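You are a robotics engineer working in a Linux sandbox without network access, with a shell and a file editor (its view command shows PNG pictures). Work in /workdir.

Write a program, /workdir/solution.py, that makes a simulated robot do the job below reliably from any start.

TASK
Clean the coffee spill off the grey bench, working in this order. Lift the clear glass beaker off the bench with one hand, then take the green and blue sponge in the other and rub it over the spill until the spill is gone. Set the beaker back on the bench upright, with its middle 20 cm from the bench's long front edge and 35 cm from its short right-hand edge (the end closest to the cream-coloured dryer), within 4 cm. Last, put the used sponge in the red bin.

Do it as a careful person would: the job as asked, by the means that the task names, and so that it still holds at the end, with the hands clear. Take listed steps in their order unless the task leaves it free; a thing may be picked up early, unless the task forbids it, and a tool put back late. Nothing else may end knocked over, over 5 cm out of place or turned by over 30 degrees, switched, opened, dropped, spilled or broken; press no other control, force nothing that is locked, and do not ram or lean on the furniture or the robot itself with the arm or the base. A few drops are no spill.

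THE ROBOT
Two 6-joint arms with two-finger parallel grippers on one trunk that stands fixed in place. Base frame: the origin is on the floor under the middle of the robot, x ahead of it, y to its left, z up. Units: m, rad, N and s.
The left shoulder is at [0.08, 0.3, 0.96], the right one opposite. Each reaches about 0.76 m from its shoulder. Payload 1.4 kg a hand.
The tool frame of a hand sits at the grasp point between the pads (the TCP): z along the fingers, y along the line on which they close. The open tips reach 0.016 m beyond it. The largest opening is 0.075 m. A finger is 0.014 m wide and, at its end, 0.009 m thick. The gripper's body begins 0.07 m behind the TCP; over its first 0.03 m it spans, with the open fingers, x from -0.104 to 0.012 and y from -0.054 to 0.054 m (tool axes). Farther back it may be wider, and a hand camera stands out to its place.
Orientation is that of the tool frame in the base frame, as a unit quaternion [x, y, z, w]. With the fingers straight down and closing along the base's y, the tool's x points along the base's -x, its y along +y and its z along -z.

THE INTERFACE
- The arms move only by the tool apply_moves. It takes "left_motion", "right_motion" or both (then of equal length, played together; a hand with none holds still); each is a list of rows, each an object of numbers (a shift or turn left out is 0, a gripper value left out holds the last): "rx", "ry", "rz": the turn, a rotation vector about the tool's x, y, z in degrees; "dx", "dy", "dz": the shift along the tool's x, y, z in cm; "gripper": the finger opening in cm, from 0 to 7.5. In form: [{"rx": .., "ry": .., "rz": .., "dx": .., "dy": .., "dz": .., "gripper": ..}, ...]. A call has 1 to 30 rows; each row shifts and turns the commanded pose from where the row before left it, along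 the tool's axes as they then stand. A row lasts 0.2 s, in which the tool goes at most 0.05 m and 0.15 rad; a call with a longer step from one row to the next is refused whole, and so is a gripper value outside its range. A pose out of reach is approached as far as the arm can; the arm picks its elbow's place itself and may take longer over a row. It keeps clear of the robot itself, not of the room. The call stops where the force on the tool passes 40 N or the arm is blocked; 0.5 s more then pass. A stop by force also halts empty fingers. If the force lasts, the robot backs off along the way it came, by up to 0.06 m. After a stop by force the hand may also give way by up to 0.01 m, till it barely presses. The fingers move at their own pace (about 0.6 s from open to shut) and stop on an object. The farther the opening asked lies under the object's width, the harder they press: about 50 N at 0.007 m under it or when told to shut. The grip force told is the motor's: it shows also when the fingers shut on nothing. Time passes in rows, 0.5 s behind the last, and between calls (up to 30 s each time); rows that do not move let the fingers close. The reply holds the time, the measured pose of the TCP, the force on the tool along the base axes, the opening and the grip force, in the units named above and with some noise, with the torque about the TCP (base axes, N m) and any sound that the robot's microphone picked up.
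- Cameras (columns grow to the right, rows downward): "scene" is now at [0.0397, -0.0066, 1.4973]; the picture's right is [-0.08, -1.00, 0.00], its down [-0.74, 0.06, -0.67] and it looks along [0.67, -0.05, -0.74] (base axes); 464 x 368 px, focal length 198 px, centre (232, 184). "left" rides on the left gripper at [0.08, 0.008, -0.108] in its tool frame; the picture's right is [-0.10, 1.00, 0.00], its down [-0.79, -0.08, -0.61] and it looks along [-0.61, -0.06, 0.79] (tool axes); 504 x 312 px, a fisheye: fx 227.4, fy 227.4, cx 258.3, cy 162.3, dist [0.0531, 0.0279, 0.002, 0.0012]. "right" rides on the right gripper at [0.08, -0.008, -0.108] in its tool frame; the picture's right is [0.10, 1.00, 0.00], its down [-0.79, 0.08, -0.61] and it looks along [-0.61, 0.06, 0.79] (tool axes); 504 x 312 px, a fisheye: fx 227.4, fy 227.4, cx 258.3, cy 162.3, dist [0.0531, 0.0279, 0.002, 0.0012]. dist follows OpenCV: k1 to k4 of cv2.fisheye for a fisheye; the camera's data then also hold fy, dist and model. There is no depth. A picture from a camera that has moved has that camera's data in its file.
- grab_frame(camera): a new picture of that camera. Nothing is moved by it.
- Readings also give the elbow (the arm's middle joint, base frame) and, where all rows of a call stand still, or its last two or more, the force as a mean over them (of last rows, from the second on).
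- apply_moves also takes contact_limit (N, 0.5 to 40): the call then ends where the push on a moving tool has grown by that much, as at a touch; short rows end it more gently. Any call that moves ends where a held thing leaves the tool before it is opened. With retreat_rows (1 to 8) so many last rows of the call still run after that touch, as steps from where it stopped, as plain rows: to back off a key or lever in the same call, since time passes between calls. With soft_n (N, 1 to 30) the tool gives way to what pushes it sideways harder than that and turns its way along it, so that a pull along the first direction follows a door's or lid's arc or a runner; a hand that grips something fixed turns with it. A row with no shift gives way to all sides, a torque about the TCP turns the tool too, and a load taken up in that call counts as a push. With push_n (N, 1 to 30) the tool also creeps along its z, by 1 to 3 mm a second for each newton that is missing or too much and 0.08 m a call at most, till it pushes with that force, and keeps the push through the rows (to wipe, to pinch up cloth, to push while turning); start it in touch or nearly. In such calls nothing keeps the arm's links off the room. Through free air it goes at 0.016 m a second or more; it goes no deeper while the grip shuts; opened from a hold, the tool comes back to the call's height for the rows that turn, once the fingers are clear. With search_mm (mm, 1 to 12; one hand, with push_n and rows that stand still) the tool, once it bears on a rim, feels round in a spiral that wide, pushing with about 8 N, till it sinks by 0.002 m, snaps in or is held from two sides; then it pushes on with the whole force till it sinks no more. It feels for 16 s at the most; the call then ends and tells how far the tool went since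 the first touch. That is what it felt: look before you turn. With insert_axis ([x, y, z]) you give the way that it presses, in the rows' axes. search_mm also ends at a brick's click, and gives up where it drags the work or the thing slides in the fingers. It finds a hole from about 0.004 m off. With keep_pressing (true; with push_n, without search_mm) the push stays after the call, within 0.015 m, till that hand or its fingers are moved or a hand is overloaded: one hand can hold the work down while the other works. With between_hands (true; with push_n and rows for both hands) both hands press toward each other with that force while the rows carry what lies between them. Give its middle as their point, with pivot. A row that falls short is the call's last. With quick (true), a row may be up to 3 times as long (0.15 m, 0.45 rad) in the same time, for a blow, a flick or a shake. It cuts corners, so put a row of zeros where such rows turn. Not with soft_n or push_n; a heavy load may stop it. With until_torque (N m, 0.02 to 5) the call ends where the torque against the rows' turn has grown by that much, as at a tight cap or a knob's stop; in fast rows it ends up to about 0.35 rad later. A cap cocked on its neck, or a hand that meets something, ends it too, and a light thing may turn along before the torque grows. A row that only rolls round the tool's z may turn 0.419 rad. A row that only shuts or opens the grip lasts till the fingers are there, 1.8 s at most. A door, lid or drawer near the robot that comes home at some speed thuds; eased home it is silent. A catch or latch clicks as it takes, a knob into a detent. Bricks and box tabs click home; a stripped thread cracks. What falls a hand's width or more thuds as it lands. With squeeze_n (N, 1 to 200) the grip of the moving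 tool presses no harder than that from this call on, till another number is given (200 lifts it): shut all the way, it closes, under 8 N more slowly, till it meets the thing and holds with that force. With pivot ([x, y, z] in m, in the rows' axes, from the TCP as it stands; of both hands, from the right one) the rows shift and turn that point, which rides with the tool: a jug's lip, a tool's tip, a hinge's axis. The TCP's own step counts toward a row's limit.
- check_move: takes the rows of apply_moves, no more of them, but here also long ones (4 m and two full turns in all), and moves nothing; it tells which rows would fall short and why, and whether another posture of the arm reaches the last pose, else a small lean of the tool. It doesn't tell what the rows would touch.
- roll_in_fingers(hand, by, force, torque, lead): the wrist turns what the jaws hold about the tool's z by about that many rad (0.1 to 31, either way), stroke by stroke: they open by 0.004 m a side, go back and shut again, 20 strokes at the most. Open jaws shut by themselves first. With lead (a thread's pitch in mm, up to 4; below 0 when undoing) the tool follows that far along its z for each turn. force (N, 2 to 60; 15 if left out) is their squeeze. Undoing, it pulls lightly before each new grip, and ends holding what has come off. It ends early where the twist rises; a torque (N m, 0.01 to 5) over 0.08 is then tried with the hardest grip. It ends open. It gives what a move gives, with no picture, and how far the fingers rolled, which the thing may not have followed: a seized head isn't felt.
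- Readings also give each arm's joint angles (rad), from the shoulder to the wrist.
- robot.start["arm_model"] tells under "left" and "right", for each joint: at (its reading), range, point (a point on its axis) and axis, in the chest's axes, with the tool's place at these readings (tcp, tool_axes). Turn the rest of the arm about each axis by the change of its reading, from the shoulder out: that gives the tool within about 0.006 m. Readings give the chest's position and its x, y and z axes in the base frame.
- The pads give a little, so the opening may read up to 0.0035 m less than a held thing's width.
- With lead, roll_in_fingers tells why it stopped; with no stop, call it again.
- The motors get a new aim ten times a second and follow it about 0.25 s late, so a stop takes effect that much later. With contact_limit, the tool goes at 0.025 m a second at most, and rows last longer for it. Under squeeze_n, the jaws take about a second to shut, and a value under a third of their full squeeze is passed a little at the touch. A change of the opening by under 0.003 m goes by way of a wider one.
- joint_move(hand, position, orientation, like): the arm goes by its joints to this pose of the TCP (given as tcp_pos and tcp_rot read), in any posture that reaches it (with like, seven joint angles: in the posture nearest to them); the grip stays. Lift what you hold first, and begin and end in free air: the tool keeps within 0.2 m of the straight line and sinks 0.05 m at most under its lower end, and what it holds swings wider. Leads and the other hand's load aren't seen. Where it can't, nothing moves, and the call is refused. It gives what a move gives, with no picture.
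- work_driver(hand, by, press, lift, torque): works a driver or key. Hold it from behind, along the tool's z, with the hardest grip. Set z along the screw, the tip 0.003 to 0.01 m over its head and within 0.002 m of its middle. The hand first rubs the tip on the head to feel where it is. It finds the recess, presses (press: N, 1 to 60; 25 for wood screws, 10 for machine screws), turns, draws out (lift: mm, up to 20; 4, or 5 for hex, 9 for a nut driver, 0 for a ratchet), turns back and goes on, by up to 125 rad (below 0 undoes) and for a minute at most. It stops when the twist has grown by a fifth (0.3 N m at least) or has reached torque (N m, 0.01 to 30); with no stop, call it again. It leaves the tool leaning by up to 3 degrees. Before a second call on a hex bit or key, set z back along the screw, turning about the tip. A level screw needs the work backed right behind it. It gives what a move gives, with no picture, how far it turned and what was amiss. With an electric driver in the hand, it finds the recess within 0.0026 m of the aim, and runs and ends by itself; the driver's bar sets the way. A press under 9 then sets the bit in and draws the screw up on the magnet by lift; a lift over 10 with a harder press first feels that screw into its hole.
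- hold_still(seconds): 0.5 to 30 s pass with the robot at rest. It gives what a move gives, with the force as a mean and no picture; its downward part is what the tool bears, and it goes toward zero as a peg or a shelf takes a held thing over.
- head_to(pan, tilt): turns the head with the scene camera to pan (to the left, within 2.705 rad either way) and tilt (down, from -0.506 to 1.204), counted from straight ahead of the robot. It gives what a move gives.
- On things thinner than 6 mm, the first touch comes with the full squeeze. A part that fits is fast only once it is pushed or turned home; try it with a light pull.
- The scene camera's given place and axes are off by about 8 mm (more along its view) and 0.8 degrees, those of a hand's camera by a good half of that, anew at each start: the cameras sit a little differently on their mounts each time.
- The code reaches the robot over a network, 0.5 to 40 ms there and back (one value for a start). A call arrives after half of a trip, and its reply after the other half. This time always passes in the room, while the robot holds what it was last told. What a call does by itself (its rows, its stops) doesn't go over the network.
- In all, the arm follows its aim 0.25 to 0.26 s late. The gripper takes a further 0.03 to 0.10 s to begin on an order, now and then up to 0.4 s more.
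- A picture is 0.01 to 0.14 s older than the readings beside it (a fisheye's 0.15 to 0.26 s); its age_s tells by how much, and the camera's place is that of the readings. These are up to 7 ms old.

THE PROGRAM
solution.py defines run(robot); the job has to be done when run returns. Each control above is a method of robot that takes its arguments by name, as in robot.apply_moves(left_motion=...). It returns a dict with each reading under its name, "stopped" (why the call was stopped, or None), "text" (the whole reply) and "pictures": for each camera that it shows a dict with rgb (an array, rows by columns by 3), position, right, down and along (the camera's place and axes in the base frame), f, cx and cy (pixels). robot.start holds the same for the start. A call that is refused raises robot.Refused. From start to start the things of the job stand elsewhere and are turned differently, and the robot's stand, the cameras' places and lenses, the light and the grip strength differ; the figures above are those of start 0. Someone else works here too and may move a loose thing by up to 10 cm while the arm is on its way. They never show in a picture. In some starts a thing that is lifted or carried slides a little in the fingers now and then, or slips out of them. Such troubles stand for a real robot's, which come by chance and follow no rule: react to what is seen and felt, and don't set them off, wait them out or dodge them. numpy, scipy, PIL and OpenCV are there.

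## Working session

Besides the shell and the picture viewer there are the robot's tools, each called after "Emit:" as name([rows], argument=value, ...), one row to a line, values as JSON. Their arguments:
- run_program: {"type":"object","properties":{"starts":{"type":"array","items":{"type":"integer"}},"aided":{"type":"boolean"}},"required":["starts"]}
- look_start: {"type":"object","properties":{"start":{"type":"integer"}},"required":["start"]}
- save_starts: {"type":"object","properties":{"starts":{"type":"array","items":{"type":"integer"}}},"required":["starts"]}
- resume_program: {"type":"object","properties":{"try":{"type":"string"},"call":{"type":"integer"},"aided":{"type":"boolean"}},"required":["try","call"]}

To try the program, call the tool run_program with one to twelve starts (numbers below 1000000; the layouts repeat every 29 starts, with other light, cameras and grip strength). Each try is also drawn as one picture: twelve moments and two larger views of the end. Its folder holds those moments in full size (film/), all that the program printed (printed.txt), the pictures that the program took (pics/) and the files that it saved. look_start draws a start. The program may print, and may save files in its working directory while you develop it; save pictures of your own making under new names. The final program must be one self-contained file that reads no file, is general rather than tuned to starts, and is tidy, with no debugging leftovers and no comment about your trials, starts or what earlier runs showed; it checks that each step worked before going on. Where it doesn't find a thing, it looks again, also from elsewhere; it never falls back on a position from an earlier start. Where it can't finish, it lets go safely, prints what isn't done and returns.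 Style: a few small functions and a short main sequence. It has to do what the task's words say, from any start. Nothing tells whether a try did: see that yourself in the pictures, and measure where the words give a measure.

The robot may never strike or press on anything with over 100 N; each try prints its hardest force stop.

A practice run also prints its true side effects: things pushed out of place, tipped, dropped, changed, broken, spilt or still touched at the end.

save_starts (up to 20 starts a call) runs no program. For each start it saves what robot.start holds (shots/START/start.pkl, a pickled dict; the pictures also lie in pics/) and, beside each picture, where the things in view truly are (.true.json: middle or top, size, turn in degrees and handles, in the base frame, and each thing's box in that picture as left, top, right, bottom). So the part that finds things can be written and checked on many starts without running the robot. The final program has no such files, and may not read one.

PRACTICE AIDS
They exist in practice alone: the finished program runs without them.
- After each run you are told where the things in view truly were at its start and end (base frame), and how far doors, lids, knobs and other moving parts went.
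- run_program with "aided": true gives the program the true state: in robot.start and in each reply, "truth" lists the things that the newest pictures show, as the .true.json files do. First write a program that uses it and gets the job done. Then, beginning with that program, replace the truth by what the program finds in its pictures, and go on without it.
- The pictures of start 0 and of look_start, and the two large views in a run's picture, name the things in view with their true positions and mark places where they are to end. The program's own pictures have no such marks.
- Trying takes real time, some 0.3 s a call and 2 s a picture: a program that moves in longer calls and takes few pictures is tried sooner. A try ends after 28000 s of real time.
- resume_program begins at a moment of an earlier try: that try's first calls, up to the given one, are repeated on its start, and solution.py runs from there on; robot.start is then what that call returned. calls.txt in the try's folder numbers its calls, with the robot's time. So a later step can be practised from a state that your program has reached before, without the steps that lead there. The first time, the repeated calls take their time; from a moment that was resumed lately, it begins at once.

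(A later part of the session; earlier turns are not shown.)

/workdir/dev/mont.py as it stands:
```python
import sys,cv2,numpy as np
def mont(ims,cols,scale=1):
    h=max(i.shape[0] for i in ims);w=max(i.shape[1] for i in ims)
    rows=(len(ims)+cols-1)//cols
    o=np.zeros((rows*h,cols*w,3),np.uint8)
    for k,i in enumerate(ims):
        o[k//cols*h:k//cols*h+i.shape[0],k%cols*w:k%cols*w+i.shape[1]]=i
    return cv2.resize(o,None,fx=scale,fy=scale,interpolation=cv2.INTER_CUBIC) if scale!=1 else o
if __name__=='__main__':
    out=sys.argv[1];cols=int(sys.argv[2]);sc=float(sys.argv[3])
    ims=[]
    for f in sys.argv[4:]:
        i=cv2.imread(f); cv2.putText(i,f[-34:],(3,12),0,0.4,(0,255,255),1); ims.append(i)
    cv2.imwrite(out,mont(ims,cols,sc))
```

Emit:
look_start(start=9)

```text
time: 0.0
left_tcp_pos: [0.3972, 0.2989, 0.8859]
left_tcp_rot: [0.005, 1.0, 0.001, 0.0]
left_wrist_force: [-0.5, 0.0, -0.1]
left_torque: [-0.01, 0.05, -0.04]
left_gripper_width: 0.0749
left_grasp_force: 0.0
left_joint angles: [0.005, 0.466, 0.0, 1.625, 1.051, 1.573, -0.005]
left_elbow: [0.1993, 0.3003, 1.1957]
right_tcp_pos: [0.3984, -0.3006, 0.8848]
right_tcp_rot: [0.0, 1.0, 0.003, 0.004]
right_wrist_force: [-0.9, -0.5, -0.4]
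right_torque: [0.0, -0.01, 0.04]
right_gripper_width: 0.0749
right_grasp_force: 0.1
right_joint angles: [-0.005, 0.466, 0.0, 1.627, 1.042, 1.564, -0.005]
right_elbow: [0.1978, -0.3013, 1.1956]
chest position: [0.0002, 0.0, 0.9601]
chest axes: [[1.0, 0.0, 0.0], [0.0, 1.0, 0.0], [0.0, 0.0, 1.0]]
head pan, tilt: [0.211, 0.986]
pictures: runs/003_start9/pics/000_scene.png, runs/003_start9/pics/000_right.png, runs/003_start9/pics/000_left.png
```

```bash
cd /workdir; grep -h -o '{"name": "check bench top"[^}]*}' shots/*/pics/*.true.json | sort | uniq -c; grep -l 'check bench top' shots/*/pics/*.true.json; python3 dev/mont.py v/a.png 1 3 runs/003_start9/pics/000_scene.png;  python3 dev/mont.py v/b.png 2 2 shots/{1,4,5,14}/pics/000_right.png
```

```text
      3 {"name": "check bench top", "top": [0.75, 0.825, 0.8], "size": [2.41, 0.8], "yaw": -90.0}
      9 {"name": "check bench top", "top": [0.8, 0.875, 0.8], "size": [2.41, 0.8], "yaw": -90.0}
shots/25/pics/000_left.true.json
shots/25/pics/000_right.true.json
shots/25/pics/000_scene.true.json
shots/3/pics/000_left.true.json
shots/3/pics/000_right.true.json
shots/3/pics/000_scene.true.json
shots/32/pics/000_left.true.json
shots/32/pics/000_right.true.json
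shots/32/pics/000_scene.true.json
shots/37/pics/000_left.true.json
shots/37/pics/000_right.true.json
shots/37/pics/000_scene.true.json
```

View /workdir/v/a.png

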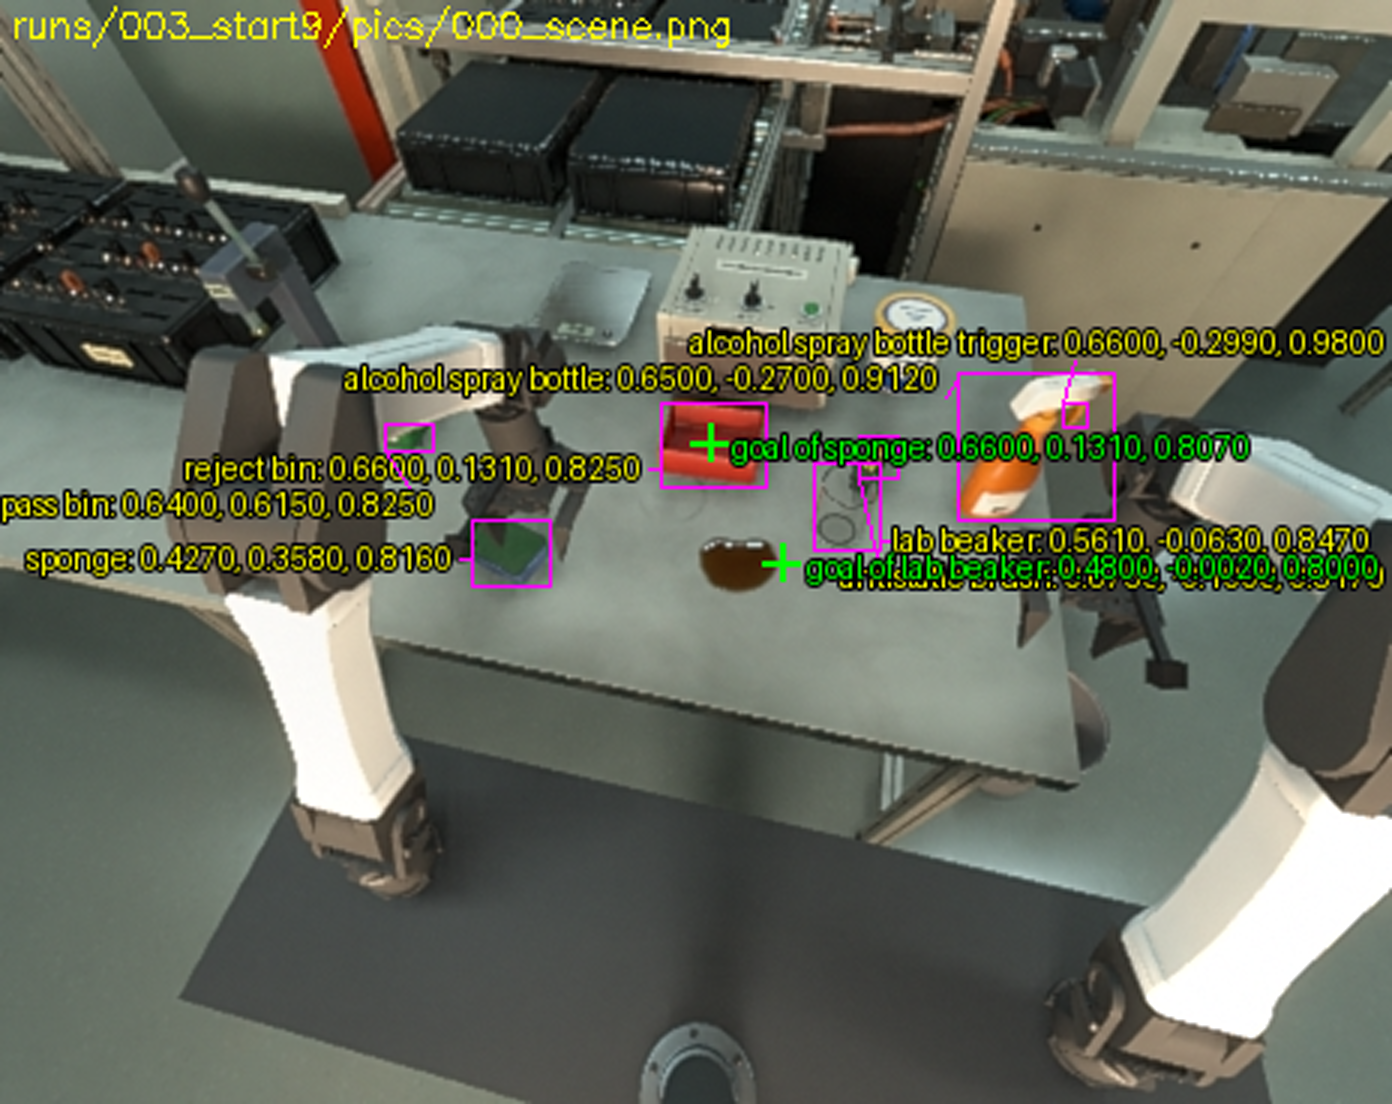

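View /workdir/v/b.png

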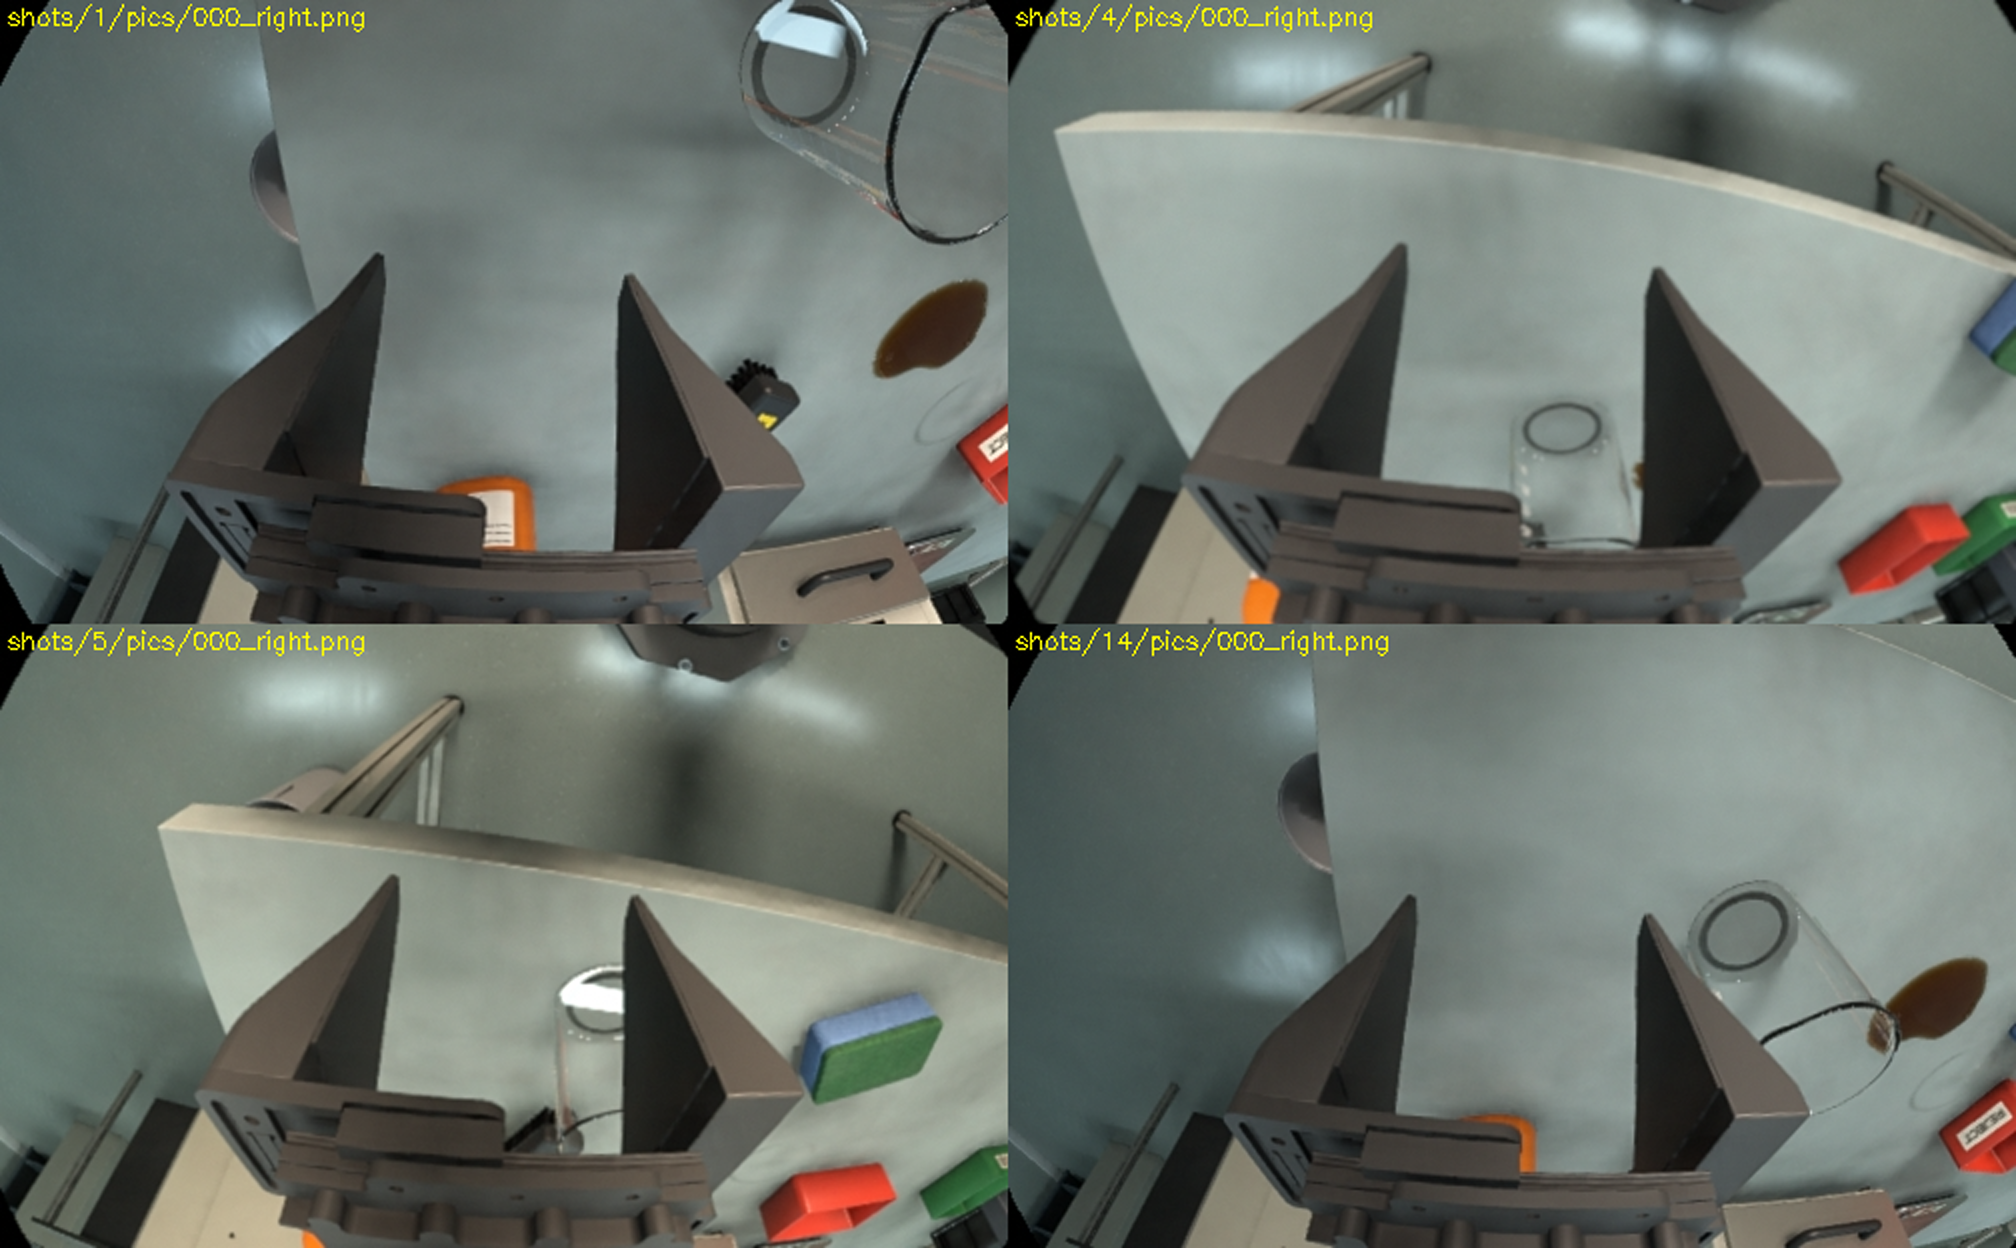

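```bash
cd /workdir; cat > dev/kin.py <<'E'
import numpy as np,pickle
from scipy.spatial.transform import Rotation as Rot
from scipy.optimize import least_squares
d=pickle.load(open('/workdir/shots/0/start.pkl','rb'))
def fk(m,q):
    R=np.eye(3);t=np.zeros(3);pts=[]
    for a,p,ax,qq in zip(m['at'],m['point'],m['axis'],q):
        p=np.array(p);pts.append(R@p+t)
        if np.linalg.norm(ax)<.5: continue
        r=Rot.from_rotvec(np.array(ax)*(qq-a)).as_matrix()
        t=R@(p-r@p)+t;R=R@r
    return R@np.array(m['tcp'])+t+[0,0,.96],R@np.array(m['tool_axes']).T,np.array(pts)+[0,0,.96]
def ik(m,p,R,q0=None):
    idx=[0,1,3,4,5,6];rg=np.array(m['range'])[idx]
    def full(x): q=np.zeros(7);q[idx]=x;return q
    def f(x):
        pp,RR,_=fk(m,full(x));return np.r_[pp-p,.2*Rot.from_matrix(RR@R.T).as_rotvec()]
    x0=np.array(m['at'] if q0 is None else q0)[idx]
    r=least_squares(f,x0,bounds=(rg[:,0],rg[:,1]))
    return full(r.x),np.linalg.norm(r.fun)
DOWN=np.diag([-1.,1,-1])
if __name__=='__main__':
    m=d['arm_model']['left']
    for z in [.82,.87,.92,1.0,1.1]:
        for tilt in [0,10,20,30,45]:
            R=Rot.from_euler('y',-tilt,degrees=True).as_matrix()@DOWN
            ok=[x for x in np.arange(.1,.9,.01) if ik(m,np.array([x,.3,z]),R)[1]<1e-3]
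            print(z,tilt,np.round([min(ok),max(ok)],2) if ok else None)
E
python3 dev/kin.py
```

```text
0.82 0 [0.1  0.54]
0.82 10 [0.1  0.58]
0.82 20 [0.1  0.62]
0.82 30 [0.14 0.67]
0.82 45 [0.28 0.73]
0.87 0 [0.1  0.52]
0.87 10 [0.1  0.57]
0.87 20 [0.1  0.61]
0.87 30 [0.12 0.66]
0.87 45 [0.19 0.72]
0.92 0 [0.1 0.5]
0.92 10 [0.1  0.55]
0.92 20 [0.1  0.59]
0.92 30 [0.1  0.64]
0.92 45 [0.16 0.71]
1.0 0 [0.15 0.41]
1.0 10 [0.13 0.49]
1.0 20 [0.12 0.55]
1.0 30 [0.11 0.6 ]
1.0 45 [0.1  0.67]
1.1 0 None
1.1 10 None
1.1 20 [0.25 0.43]
1.1 30 [0.18 0.52]
1.1 45 [0.13 0.6 ]
```

```bash
cd /workdir; cat > dev/cam.py <<'E'
import numpy as np,cv2,json,pickle
def load(s): 
    d=pickle.load(open(f'/workdir/shots/{s}/start.pkl','rb'))
    th={}
    for c in ['left','right','scene']:
        for t in json.load(open(f'/workdir/shots/{s}/pics/000_{c}.true.json'))['things']: th[t['name']]=t
    return d,th
def axes(p): return np.array([p['right'],p['down'],p['along']],float)
def proj(p,P,A=None,pos=None):
    A=axes(p) if A is None else A; pos=p['position'] if pos is None else pos
    c=(np.asarray(P)-pos)@A.T
    if 'dist' in p:
        r=np.hypot(c[...,0],c[...,1]);t=np.arctan2(r,c[...,2]);k=p['dist']
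        s=t*(1+k[0]*t**2+k[1]*t**4+k[2]*t**6+k[3]*t**8)/np.maximum(r,1e-9)
    else: s=1/c[...,2]
    return np.stack([p['cx']+p['f']*s*c[...,0],p['cy']+p.get('fy',p['f'])*s*c[...,1]],-1)
def top(p,z,x0=.15,x1=1.1,y0=-.65,y1=.65,res=.002):
    xs=np.arange(x1,x0,-res);ys=np.arange(y1,y0,-res)
    X,Y=np.meshgrid(xs,ys,indexing='ij')
    uv=proj(p,np.stack([X,Y,X*0+z],-1)).astype(np.float32)-.5
    return cv2.remap(p['rgb'],uv[...,0],uv[...,1],cv2.INTER_CUBIC),X,Y
E
cat > dev/t1.py <<'E'
import sys;sys.path.insert(0,'dev')
from cam import *
from mont import mont
ims=[]
for s in list(range(15))+[44]+list(range(16,29)):
    d,th=load(s);p=d['pictures']['scene']
    im,X,Y=top(p,.8)
    h=cv2.cvtColor(im,cv2.COLOR_RGB2HSV)
    m=((h[...,0]>8)&(h[...,0]<28)&(h[...,1]>150)&(h[...,2]<130)&(X<.75)&(abs(Y)<.3)).astype(np.uint8)
    n,l,st,c=cv2.connectedComponentsWithStats(m);k=1+np.argmax(st[1:,4])
    x,y=X[l==k].mean(),Y[l==k].mean()
    pb=th.get('pass bin',{}).get('centre')
    g=np.array(pb[:2])-[.16,.617] if pb else np.array([np.nan]*2)
    bk=th['lab beaker']['centre'];sp=th['sponge']['centre'];b=th['reject bin']['centre']
    rl=lambda p:np.hypot(p[0]-.06,p[1]-.3);rr=lambda p:np.hypot(p[0]-.06,p[1]+.3)
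    print(s,'spill %.3f %.3f ext %.3f %.3f'%(x,y,np.ptp(X[l==k]),np.ptp(Y[l==k])),'goal',g.round(3),'rel',(np.array([x,y])-g).round(3),'| rL spill %.2f sponge %.2f bin %.2f | rR beaker %.2f goal %.2f'%(rl((x,y)),rl(sp),rl(b),rr(bk),rr(g)))
    ims.append(im[...,::-1])
cv2.imwrite('v/a.png',mont(ims[:9],3))
E
python3 dev/t1.py
```

```text
0 spill 0.574 -0.040 ext 0.084 0.100 goal [ 0.58  -0.102] rel [-0.006  0.062] | rL spill 0.62 sponge 0.39 bin 0.65 | rR beaker 0.36 goal 0.56
1 spill 0.380 0.004 ext 0.080 0.096 goal [ 0.38  -0.052] rel [0.    0.056] | rL spill 0.44 sponge 0.26 bin 0.46 | rR beaker 0.22 goal 0.40
2 spill 0.497 0.030 ext 0.076 0.092 goal [ 0.48  -0.052] rel [0.017 0.082] | rL spill 0.51 sponge 0.37 bin 0.58 | rR beaker 0.35 goal 0.49
3 spill 0.568 0.046 ext 0.078 0.094 goal [nan nan] rel [nan nan] | rL spill 0.57 sponge 0.40 bin 0.59 | rR beaker 0.42 goal nan
4 spill 0.581 -0.130 ext 0.080 0.094 goal [ 0.58  -0.202] rel [0.001 0.072] | rL spill 0.68 sponge 0.42 bin 0.68 | rR beaker 0.49 goal 0.53
5 spill 0.537 -0.087 ext 0.078 0.094 goal [ 0.53  -0.152] rel [0.007 0.065] | rL spill 0.61 sponge 0.48 bin 0.65 | rR beaker 0.36 goal 0.49
6 spill 0.425 -0.051 ext 0.078 0.094 goal [ 0.43  -0.102] rel [-0.005  0.051] | rL spill 0.51 sponge 0.35 bin 0.62 | rR beaker 0.30 goal 0.42
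7 spill 0.537 -0.092 ext 0.080 0.096 goal [ 0.53  -0.152] rel [0.007 0.06 ] | rL spill 0.62 sponge 0.38 bin 0.66 | rR beaker 0.38 goal 0.49
8 spill 0.517 0.010 ext 0.066 0.086 goal [ 0.53  -0.052] rel [-0.013  0.062] | rL spill 0.54 sponge 0.39 bin 0.64 | rR beaker 0.38 goal 0.53
9 spill 0.462 0.052 ext 0.070 0.090 goal [ 0.48  -0.002] rel [-0.018  0.054] | rL spill 0.47 sponge 0.37 bin 0.62 | rR beaker 0.55 goal 0.51
10 spill 0.572 -0.032 ext 0.078 0.094 goal [ 0.58  -0.102] rel [-0.008  0.07 ] | rL spill 0.61 sponge 0.51 bin 0.69 | rR beaker 0.36 goal 0.56
11 spill 0.547 -0.055 ext 0.072 0.088 goal [ 0.58  -0.102] rel [-0.033  0.047] | rL spill 0.60 sponge 0.49 bin 0.73 | rR beaker 0.35 goal 0.56
12 spill 0.577 -0.060 ext 0.072 0.090 goal [ 0.58  -0.102] rel [-0.003  0.042] | rL spill 0.63 sponge 0.48 bin 0.71 | rR beaker 0.35 goal 0.56
13 spill 0.485 0.065 ext 0.074 0.096 goal [ 0.48  -0.002] rel [0.005 0.067] | rL spill 0.49 sponge 0.35 bin 0.63 | rR beaker 0.41 goal 0.51
14 spill 0.466 0.024 ext 0.074 0.094 goal [ 0.48  -0.052] rel [-0.014  0.076] | rL spill 0.49 sponge 0.42 bin 0.58 | rR beaker 0.40 goal 0.49
44 spill 0.469 0.012 ext 0.072 0.092 goal [ 0.48  -0.052] rel [-0.011  0.064] | rL spill 0.50 sponge 0.34 bin 0.57 | rR beaker 0.32 goal 0.49
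16 spill 0.589 -0.145 ext 0.070 0.086 goal [ 0.58  -0.202] rel [0.009 0.057] | rL spill 0.69 sponge 0.43 bin 0.59 | rR beaker 0.37 goal 0.53
17 spill 0.566 0.071 ext 0.046 0.090 goal [nan nan] rel [nan nan] | rL spill 0.56 sponge 0.38 bin 0.74 | rR beaker 0.49 goal nan
18 spill 0.588 -0.036 ext 0.084 0.100 goal [ 0.58  -0.102] rel [0.008 0.066] | rL spill 0.63 sponge 0.45 bin 0.67 | rR beaker 0.50 goal 0.56
19 spill 0.570 -0.048 ext 0.074 0.088 goal [ 0.58  -0.102] rel [-0.01   0.054] | rL spill 0.62 sponge 0.37 bin 0.62 | rR beaker 0.58 goal 0.56
20 spill 0.578 -0.036 ext 0.076 0.090 goal [ 0.58  -0.102] rel [-0.002  0.066] | rL spill 0.62 sponge 0.39 bin 0.62 | rR beaker 0.42 goal 0.56
21 spill 0.434 0.014 ext 0.078 0.096 goal [ 0.43  -0.052] rel [0.004 0.066] | rL spill 0.47 sponge 0.30 bin 0.60 | rR beaker 0.31 goal 0.45
22 spill 0.526 -0.082 ext 0.076 0.096 goal [ 0.53  -0.152] rel [-0.004  0.07 ] | rL spill 0.60 sponge 0.50 bin 0.63 | rR beaker 0.35 goal 0.49
23 spill 0.470 -0.044 ext 0.082 0.098 goal [ 0.48  -0.102] rel [-0.01   0.058] | rL spill 0.53 sponge 0.33 bin 0.50 | rR beaker 0.43 goal 0.46
24 spill 0.537 0.115 ext 0.052 0.088 goal [nan nan] rel [nan nan] | rL spill 0.51 sponge 0.35 bin 0.56 | rR beaker 0.35 goal nan
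25 spill 0.585 0.057 ext 0.078 0.094 goal [nan nan] rel [nan nan] | rL spill 0.58 sponge 0.37 bin 0.54 | rR beaker 0.37 goal nan
26 spill 0.528 0.022 ext 0.074 0.090 goal [ 0.53  -0.052] rel [-0.002  0.074] | rL spill 0.54 sponge 0.43 bin 0.69 | rR beaker 0.34 goal 0.53
27 spill 0.417 0.002 ext 0.076 0.092 goal [ 0.43  -0.052] rel [-0.013  0.054] | rL spill 0.47 sponge 0.38 bin 0.53 | rR beaker 0.35 goal 0.45
28 spill 0.430 0.064 ext 0.068 0.090 goal [ 0.43  -0.002] rel [0.    0.066] | rL spill 0.44 sponge 0.43 bin 0.45 | rR beaker 0.33 goal 0.48
```

View /workdir/v/a.png

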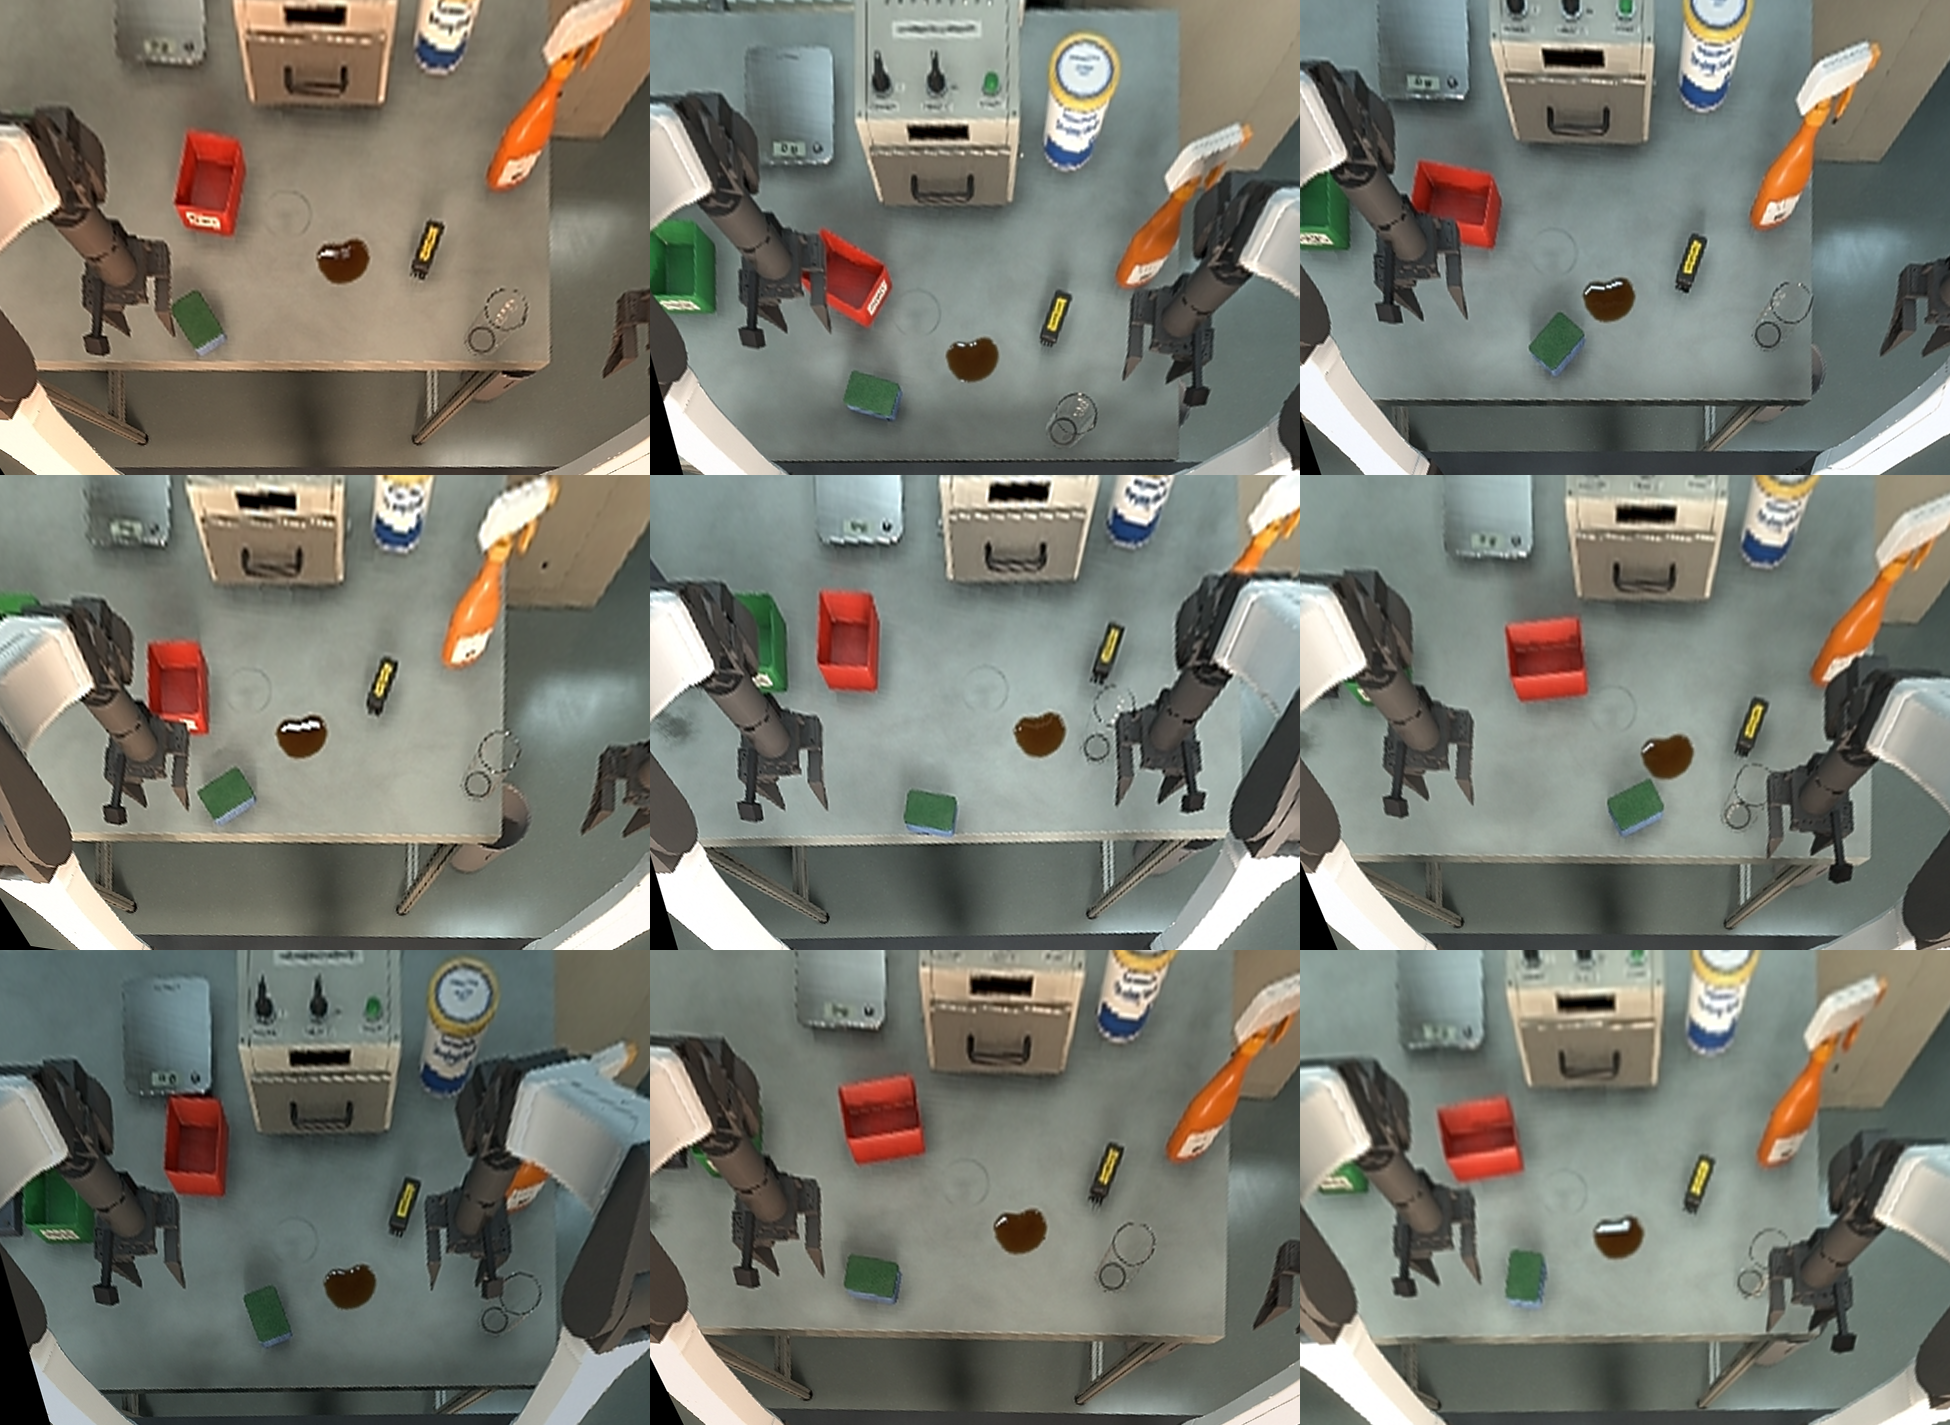

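```bash
cd /workdir; cat > dev/base.py <<'E'
import numpy as np, pickle, os, time
from scipy.spatial.transform import Rotation as Rot
DOWN=np.diag([-1.,1,-1])
def orient(az,tilt,roll=0):
    return Rot.from_euler('ZY',[az,-tilt],degrees=True).as_matrix()@DOWN@Rot.from_euler('z',roll,degrees=True).as_matrix()
class R:
    def __init__(s,robot):
        s.r=robot;s.last=robot.start;s.log=[robot.start]
    def call(s,name,**k):
        s.last=getattr(s.r,name)(**k);s.log.append(dict(s.last,call=name));return s.last
    def pose(s,h): return np.array(s.last[h+'_tcp_pos']),Rot.from_quat(s.last[h+'_tcp_rot']).as_matrix()
    def rows(s,h,p,Rm,step=.03,ang=.12,**ex):
        p0,R0=s.pose(h);w=Rot.from_matrix(R0.T@Rm).as_rotvec()
        n=max(1,int(np.ceil(max(np.linalg.norm(p-p0)/step,np.linalg.norm(w)/ang))))
        out=[]
        for i in range(n):
            Ri=R0@Rot.from_rotvec(w*i/n).as_matrix();d=Ri.T@(p-p0)/n*100;r=np.degrees(w/n)
            out.append(dict(dx=d[0],dy=d[1],dz=d[2],rx=r[0],ry=r[1],rz=r[2],**ex))
        return out
    def go(s,h,p,Rm,step=.03,ex={},**k):
        p=np.array(p,float);rows=s.rows(h,p,Rm,step,**ex)
        for i in range(0,len(rows),30): s.call('apply_moves',**{h+'_motion':rows[i:i+30]},**k)
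        q,Q=s.pose(h)
        print('go',h,p.round(3),'err',((q-p)*1000).round(1),np.degrees(Rot.from_matrix(Q@Rm.T).as_rotvec()).round(1),'F',s.last[h+'_wrist_force'],'w',s.last[h+'_gripper_width'],s.last[h+'_grasp_force'],'t',s.last['time'],s.last['stopped'],list(s.last.get('pictures',{})))
    def save(s): pickle.dump(s.log,open('log.pkl','wb'))
E
cat dev/base.py > solution.py; cat >> solution.py <<'E'
def run(robot):
    r=R(robot);print(os.getcwd(),os.listdir('.'),[a for a in dir(robot) if a[0]!='_'])
    th={t['name']:t for t in robot.start['truth']} if isinstance(robot.start['truth'],list) else robot.start['truth']
    print(th)
    for i in range(3):
        o=r.call('apply_moves',left_motion=[{}]);print(o['left_tcp_pos'],o['time'])
    print(o['text'],o.keys())
    r.go('right',[.33,-.53,.97],orient(0,10))
    r.go('left',[.36,.3,.97],orient(0,10))
    for i in range(2):
        o=r.call('apply_moves',left_motion=[{}]);print(o['left_tcp_pos'],o['time'])
    o=r.call('grab_frame',camera='scene');print(o['text'],o.keys())
    b=np.array([.424,-.315,0]);s=np.array([.446,.238,0]);bn=np.array([.702,.21,0])
    for dp,az,t in [([-.05,0,.97],0,10),([0,0,.95],0,10),([0,0,.94],0,30),([0,0,.95],0,45),([0,0,.94],60,30),([0,0,.94],-60,30),([0,0.035,.93],0,20)]:
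        r.go('right',b+dp,orient(az,t));r.call('hold_still',seconds=.5);r.call('grab_frame',camera='right')
    r.go('right',[.3,-.4,1.],orient(0,20))
    for dp,az,t in [([-.05,0,.95],0,10),([0,0,.90],32,10),([0,0,.88],32,30),([0,0,.88],32,45),([0,0,.88],90,35),([0,0,.88],-90,35),([0,0,.95],0,35)]:
        r.go('left',s+dp,orient(az,t));r.call('hold_still',seconds=.5);r.call('grab_frame',camera='left')
    for dp,az,t in [([-.15,0,.97],0,30),([-.1,0,.94],0,40),([0,0,.92],0,50)]:
        r.go('left',bn+dp,orient(az,t));r.call('hold_still',seconds=.5);r.call('grab_frame',camera='left')
    r.call('grab_frame',camera='scene')
    print(robot.check_move(left_motion=[dict(dz=20)])['text'])
    r.save()
E
```

```text
(no output)
```

Emit:
run_program(starts=[0], aided=true)

```text
start 0: the program crashed; ended at 6 s after 8 calls; force stops 0; side effects: none; picture: runs/004_start0/film.png
truly, at the start (base frame, m): lab beaker middle [0.424, -0.315, 0.847], turned 49.0 degrees; sponge middle [0.446, 0.238, 0.816]; reject bin middle [0.702, 0.21, 0.825], turned -101.0 degrees; pass bin middle [0.74, 0.515, 0.825], turned -90.0 degrees; antistatic brush middle [0.586, -0.2, 0.817], turned -20.0 degrees
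truly, at the end (base frame, m): lab beaker middle [0.424, -0.315, 0.847], turned 49.0 degrees; sponge middle [0.446, 0.238, 0.816]; reject bin middle [0.702, 0.21, 0.825], turned -101.0 degrees; antistatic brush middle [0.586, -0.2, 0.817], turned -20.0 degrees
.08]
left_torque: [-0.01, 0.0, -0.02]
left_gripper_width: 0.0751
left_grasp_force: 0.1
left_joint angles: [0.005, 0.464, 0.0, 1.621, 1.066, 1.576, -0.005]
left_elbow: [0.1994, 0.2981, 1.1972]
right_tcp_pos: [0.3281, -0.5347, 0.8858]
right_tcp_rot: [0.002, 1.0, -0.007, 0.0]
right_wrist_force: [0.8, -0.7, 0.5]
right_mean force: [0.16, 0.04, -0.14]
right_torque: [0.01, 0.0, -0.02]
right_gripper_width: 0.0752
right_grasp_force: 0.0
right_joint angles: [-0.641, 0.494, 0.0, 1.583, 1.056, 1.581, -0.637]
right_elbow: [0.177, -0.3862, 1.1907]
left joints allow a turn about the tool's z of: [2.094, -2.094]
chest position: [-0.0001, -0.0002, 0.9601]
chest axes: [[1.0, 0.0, 0.0], [0.0, 1.0, 0.0], [0.0, 0.0, 1.0]]
head pan, tilt: [-0.077, 0.834] dict_keys(['stopped', 'text', 'time', 'left_tcp_pos', 'left_tcp_rot', 'left_wrist_force', 'left_mean force', 'left_torque', 'left_gripper_width', 'left_grasp_force', 'left_joint angles', 'left_elbow', 'right_tcp_pos', 'right_tcp_rot', 'right_wrist_force', 'right_mean force', 'right_torque', 'right_gripper_width', 'right_grasp_force', 'right_joint angles', 'right_elbow', "left joints allow a turn about the tool's z of", 'chest position', 'chest axes', 'head pan, tilt', 'truth', 'pictures'])
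go right [ 0.33 -0.53  0.97] err [-1.2  0.1 -3.7] [0.1 0.6 0.1] F [-3.0, 3.6, -3.4] w 0.0752 0.2 t 3.4 None []
go left [0.36 0.3  0.97] err [2.1 1.5 0.2] [ 0.2 -0.3 -0.2] F [1.7, -1.1, -0.1] w 0.0751 0.1 t 4.5 None []
[0.3621, 0.3015, 0.9702] 5.3
[0.3621, 0.3016, 0.9702] 6.0
taken dict_keys(['stopped', 'text', 'taken', 'truth', 'pictures'])
Traceback (most recent call last):
  File "solution.py", line 40, in run
    r.go('right',b+dp,orient(az,t));r.call('hold_still',seconds=.5);r.call('grab_frame',camera='right')
    ~~~~^^^^^^^^^^^^^^^^^^^^^^^^^^^
  File "solution.py", line 21, in go
    p=np.array(p,float);rows=s.rows(h,p,Rm,step,**ex)
                             ~~~~~~^^^^^^^^^^^^^^^^^^
  File "solution.py", line 13, in rows
    p0,R0=s.pose(h);w=Rot.from_matrix(R0.T@Rm).as_rotvec()
          ~~~~~~^^^
  File "solution.py", line 11, in pose
    def pose(s,h): return np.array(s.last[h+'_tcp_pos']),Rot.from_quat(s.last[h+'_tcp_rot']).as_matrix()
                                   ~~~~~~^^^^^^^^^^^^^^
KeyError: 'right_tcp_pos'
```

```bash
cd /workdir; ls -R runs/004_start0 | head -40; head -c 2500 runs/004_start0/printed.txt; cat runs/004_start0/calls.txt; sed -i 's/s.last=getattr(s.r,name)(\*\*k);/s.last={**s.last,"pictures":{},**getattr(s.r,name)(**k)};/' dev/base.py solution.py
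```

```text
runs/004_start0:
calls.txt
film
film.png
pics
printed.txt
solution.py

runs/004_start0/film:
00_0s.png
01_0s.png
02_5s.png
03_5s.png
04_5s.png
05_5s.png
06_6s.png
07_6s.png
08_6s.png
09_6s.png
10_6s.png
11_6s.png

runs/004_start0/pics:
000_left.json
000_left.png
000_right.json
000_right.png
000_scene.json
000_scene.png
009_scene.json
009_scene.png
/workdir/runs/004_start0 ['.link', 'solution.py', 'printed.txt', 'pics'] ['Refused', 'start']
{'lab beaker': {'name': 'lab beaker', 'centre': [0.424, -0.315, 0.847], 'size': [0.075, 0.071, 0.095], 'yaw': 49.0, 'tilt': 0, 'foot_top_z': [0.8, 0.895]}, 'sponge': {'name': 'sponge', 'centre': [0.446, 0.238, 0.816], 'corners': [[0.5, 0.236, 0.803], [0.468, 0.287, 0.817], [0.392, 0.24, 0.829], [0.424, 0.189, 0.803]], 'top_z': 0.832}, 'reject bin': {'name': 'reject bin', 'centre': [0.702, 0.21, 0.825], 'size': [0.1, 0.14, 0.05], 'yaw': -101.0, 'tilt': 0, 'foot_top_z': [0.8, 0.85]}, 'pass bin': {'name': 'pass bin', 'centre': [0.74, 0.515, 0.825], 'size': [0.1, 0.14, 0.05], 'yaw': -90.0, 'tilt': 0, 'foot_top_z': [0.8, 0.85]}, 'antistatic brush': {'name': 'antistatic brush', 'centre': [0.586, -0.2, 0.817], 'size': [0.094, 0.034, 0.034], 'yaw': -20.0, 'tilt': 0, 'foot_top_z': [0.8, 0.834]}}
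[0.394, 0.2991, 0.8874] 0.8
[0.394, 0.2991, 0.8874] 1.5
[0.394, 0.2991, 0.8874] 2.2
time: 2.2
left_tcp_pos: [0.394, 0.2991, 0.8874]
left_tcp_rot: [0.005, 1.0, 0.003, -0.006]
left_wrist_force: [0.4, -0.3, 0.4]
left_mean force: [0.03, -0.14, -0.08]
left_torque: [-0.01, 0.0, -0.02]
left_gripper_width: 0.0751
left_grasp_force: 0.1
left_joint angles: [0.005, 0.464, 0.0, 1.621, 1.066, 1.576, -0.005]
left_elbow: [0.1994, 0.2981, 1.1972]
right_tcp_pos: [0.3281, -0.5347, 0.8858]
right_tcp_rot: [0.002, 1.0, -0.007, 0.0]
right_wrist_force: [0.8, -0.7, 0.5]
right_mean force: [0.16, 0.04, -0.14]
right_torque: [0.01, 0.0, -0.02]
right_gripper_width: 0.0752
right_grasp_force: 0.0
right_joint angles: [-0.641, 0.494, 0.0, 1.583, 1.056, 1.581, -0.637]
right_elbow: [0.177, -0.3862, 1.1907]
left joints allow a turn about the tool's z of: [2.094, -2.094]
chest position: [-0.0001, -0.0002, 0.9601]
chest axes: [[1.0, 0.0, 0.0], [0.0, 1.0, 0.0], [0.0, 0.0, 1.0]]
head pan, tilt: [-0.077, 0.834] dict_keys(['stopped', 'text', 'time', 'left_tcp_pos', 'left_tcp_rot', 'left_wrist_force', 'left_mean force', 'left_torque', 'left_gripper_width', 'left_grasp_force', 'left_joint angles', 'left_elbow', 'right_tcp_pos', 'right_tcp_rot', 'right_wrist_force', 'right_mean force', 'right_torque', 'right_gripper_width', 'right_grasp_force', 'right_joint angles', 'right_elbow', "left joints allow a turn about the tool's z of", 'chest position', 'chest axes', 'head pan, tilt', 'truth', 'pictures'])
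go right [ 0.33 -0.53  0.97] err [-1.2  0.1 -3.7] [0.1 0.6 0.1] F [-3.0, 3.6, -3.4] w 0.0752 0.2 t 3.4 None []
go left [0.36 0.31 0.8 s apply_moves
2 1.5 s apply_moves
3 2.2 s apply_moves
4 3.4 s apply_moves
5 4.5 s apply_moves
6 5.3 s apply_moves
7 6.0 s apply_moves
8 6.0 s grab_frame
```

Emit:
run_program(starts=[0], aided=true)

```text
start 0: the program ran to its end; ended at 61 s after 62 calls; force stops 0; side effects: none; picture: runs/005_start0/film.png
truly, at the start (base frame, m): lab beaker middle [0.424, -0.315, 0.847], turned 49.0 degrees; sponge middle [0.446, 0.238, 0.816]; reject bin middle [0.702, 0.21, 0.825], turned -101.0 degrees; pass bin middle [0.74, 0.515, 0.825], turned -90.0 degrees; antistatic brush middle [0.586, -0.2, 0.817], turned -20.0 degrees
truly, at the end (base frame, m): lab beaker middle [0.424, -0.315, 0.847], turned 49.0 degrees; sponge middle [0.446, 0.238, 0.816]; reject bin middle [0.702, 0.21, 0.825], turned -101.0 degrees; dryer power switch middle [0.93, 0.095, 0.956], turned to 0.0 degrees (shut 0.0, open 90.0); dryer drawer middle [0.915, 0.01, 0.849], slid to 0.0 (shut 0.0, open 0.16); dryer heat switch middle [0.93, 0.01, 0.956], turned to 0.0 degrees (shut 0.0, open 90.0); pass bin middle [0.74, 0.515, 0.825], turned -90.0 degrees; dryer start button middle [0.93, -0.075, 0.946], slid to -0.0 (shut 0.0, open 0.004); parts scale middle [1.06, 0.31, 0.809], turned -90.0 degrees; antistatic brush middle [0.586, -0.2, 0.817], turned -20.0 degrees
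truly, parts that move: alcohol spray bottle trigger turns from 0 (shut) to 20 (open) degrees: -0 at the start, -0 to -0 on the way, -0 at the end; dryer power switch turns from 0 (shut) to 90 (open) degrees: 0 at the start, 0 to 0 on the way, 0 at the end; dryer drawer slides from 0 (shut) to 160 (open) mm: 0 at the start, 0 to 0 on the way, 0 at the end; dryer heat switch turns from 0 (shut) to 90 (open) degrees: 0 at the start, 0 to 0 on the way, 0 at the end; dryer start button slides from 0 (shut) to 4 (open) mm: -0 at the start, -0 to -0 on the way, -0 at the end
per_width', 'right_grasp_force', 'right_joint angles', 'right_elbow', 'chest position', 'chest axes', 'head pan, tilt', 'truth', 'pictures', 'arm_model', 'left_mean force', 'right_mean force', "left joints allow a turn about the tool's z of", "right joints allow a turn about the tool's z of", 'taken'])
go right [ 0.374 -0.315  0.97 ] err [-1.2  1.9  2.1] [-0.  -0.6  0.1] F [-3.3, -0.9, -2.5] w 0.0752 0.0 t 8.2 None []
go right [ 0.424 -0.315  0.95 ] err [1.6 0.2 3.6] [0. 0. 0.] F [-7.5, -0.1, -2.0] w 0.0752 0.1 t 10.2 None []
go right [ 0.424 -0.315  0.94 ] err [ 2.4 -2.  -3.4] [-0.4  0.3 -0.1] F [7.2, 0.4, 2.9] w 0.0752 0.1 t 12.5 None []
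go right [ 0.424 -0.315  0.95 ] err [ 0.2 -0.5  0.8] [-0.4 -0.  -0. ] F [3.4, 0.3, 0.9] w 0.0752 0.1 t 14.7 None []
go right [ 0.424 -0.315  0.94 ] err [-1.6  0.1 -0.3] [-0.1 -0.7 -0.4] F [-5.9, 1.2, -2.3] w 0.0752 0.0 t 18.2 None []
go right [ 0.424 -0.315  0.94 ] err [-0.4  0.   0.9] [ 0.7 -0.2  0.4] F [-1.9, -0.5, -1.3] w 0.0752 0.1 t 23.4 None []
go right [ 0.424 -0.28   0.93 ] err [1.5 0.5 0.8] [-0.2 -0.  -0.6] F [-4.3, -0.3, -2.9] w 0.0752 0.0 t 26.8 None []
go right [ 0.3 -0.4  1. ] err [ 0.3 -0.7 -3.6] [-0.3  0.9 -0.1] F [3.2, -0.3, 1.0] w 0.0752 0.0 t 29.8 None []
go left [0.396 0.238 0.95 ] err [-5.1 -1.1 -0.1] [-0.3  0.6 -0. ] F [-5.9, 1.9, -2.9] w 0.0751 0.0 t 30.9 None []
go left [0.446 0.238 0.9  ] err [ 1.1 -0.1  4.7] [-0.3 -0.2 -0.2] F [-3.3, 0.1, -0.2] w 0.0751 0.0 t 33.5 None []
go left [0.446 0.238 0.88 ] err [ 4.2  2.2 -6.7] [0.1 0.4 0.4] F [7.6, -1.6, -0.5] w 0.0751 0.1 t 35.8 None []
go left [0.446 0.238 0.88 ] err [-1.4 -1.7  0.8] [-0.2  0.   0.3] F [6.5, -2.2, -0.8] w 0.0751 0.1 t 38.0 None []
go left [0.446 0.238 0.88 ] err [0.7 0.4 5.6] [ 0.7 -0.5 -0.5] F [-6.8, 2.3, -0.3] w 0.0751 0.0 t 41.4 None []
go left [0.446 0.238 0.88 ] err [-0.8 -0.5 -2. ] [-0.1 -0.3  0.3] F [-7.4, -1.2, -0.7] w 0.0751 0.1 t 48.5 None []
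go left [0.446 0.238 0.95 ] err [ 1.5  2.1 -6.7] [-0.3  1.  -0.1] F [4.6, -0.1, -0.4] w 0.0751 0.1 t 52.9 None []
go left [0.552 0.21  0.97 ] err [1.7 2.6 9.3] [-0.2 -1.   0.2] F [-10.2, 2.5, -3.3] w 0.0751 0.0 t 55.3 None []
go left [0.602 0.21  0.94 ] err [-0.9 -2.4  5.6] [-0.3 -0.2  0. ] F [0.0, 0.1, 2.8] w 0.0751 0.0 t 57.5 None []
go left [0.702 0.21  0.92 ] err [-5.1 -2.  -8.2] [0.  0.8 0. ] F [-11.4, 2.1, 0.1] w 0.0751 0.0 t 59.9 None []
left hand would fall short: row 1 (row 1: the arm is stretched; short by 0.159 m and 0.0 rad; no clear posture reaches the last pose from here)
```

```bash
cd /workdir; ls runs/005_start0/pics/*.png; python3 dev/mont.py v/a.png 3 1.3 runs/005_start0/pics/0[1-9]*_right.png;  python3 dev/mont.py v/b.png 3 1.3 runs/005_start0/pics/0[1-9]*_left.png runs/005_start0/pics/0[0-9][1-9]_scene.png
```

```text
runs/005_start0/pics/000_left.png
runs/005_start0/pics/000_right.png
runs/005_start0/pics/000_scene.png
runs/005_start0/pics/009_scene.png
runs/005_start0/pics/012_right.png
runs/005_start0/pics/016_right.png
runs/005_start0/pics/019_right.png
runs/005_start0/pics/022_right.png
runs/005_start0/pics/026_right.png
runs/005_start0/pics/030_right.png
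runs/005_start0/pics/033_right.png
runs/005_start0/pics/038_left.png
runs/005_start0/pics/041_left.png
runs/005_start0/pics/045_left.png
runs/005_start0/pics/048_left.png
runs/005_start0/pics/052_left.png
runs/005_start0/pics/056_left.png
runs/005_start0/pics/060_left.png
runs/005_start0/pics/063_left.png
runs/005_start0/pics/066_left.png
runs/005_start0/pics/070_left.png
runs/005_start0/pics/071_scene.png
```

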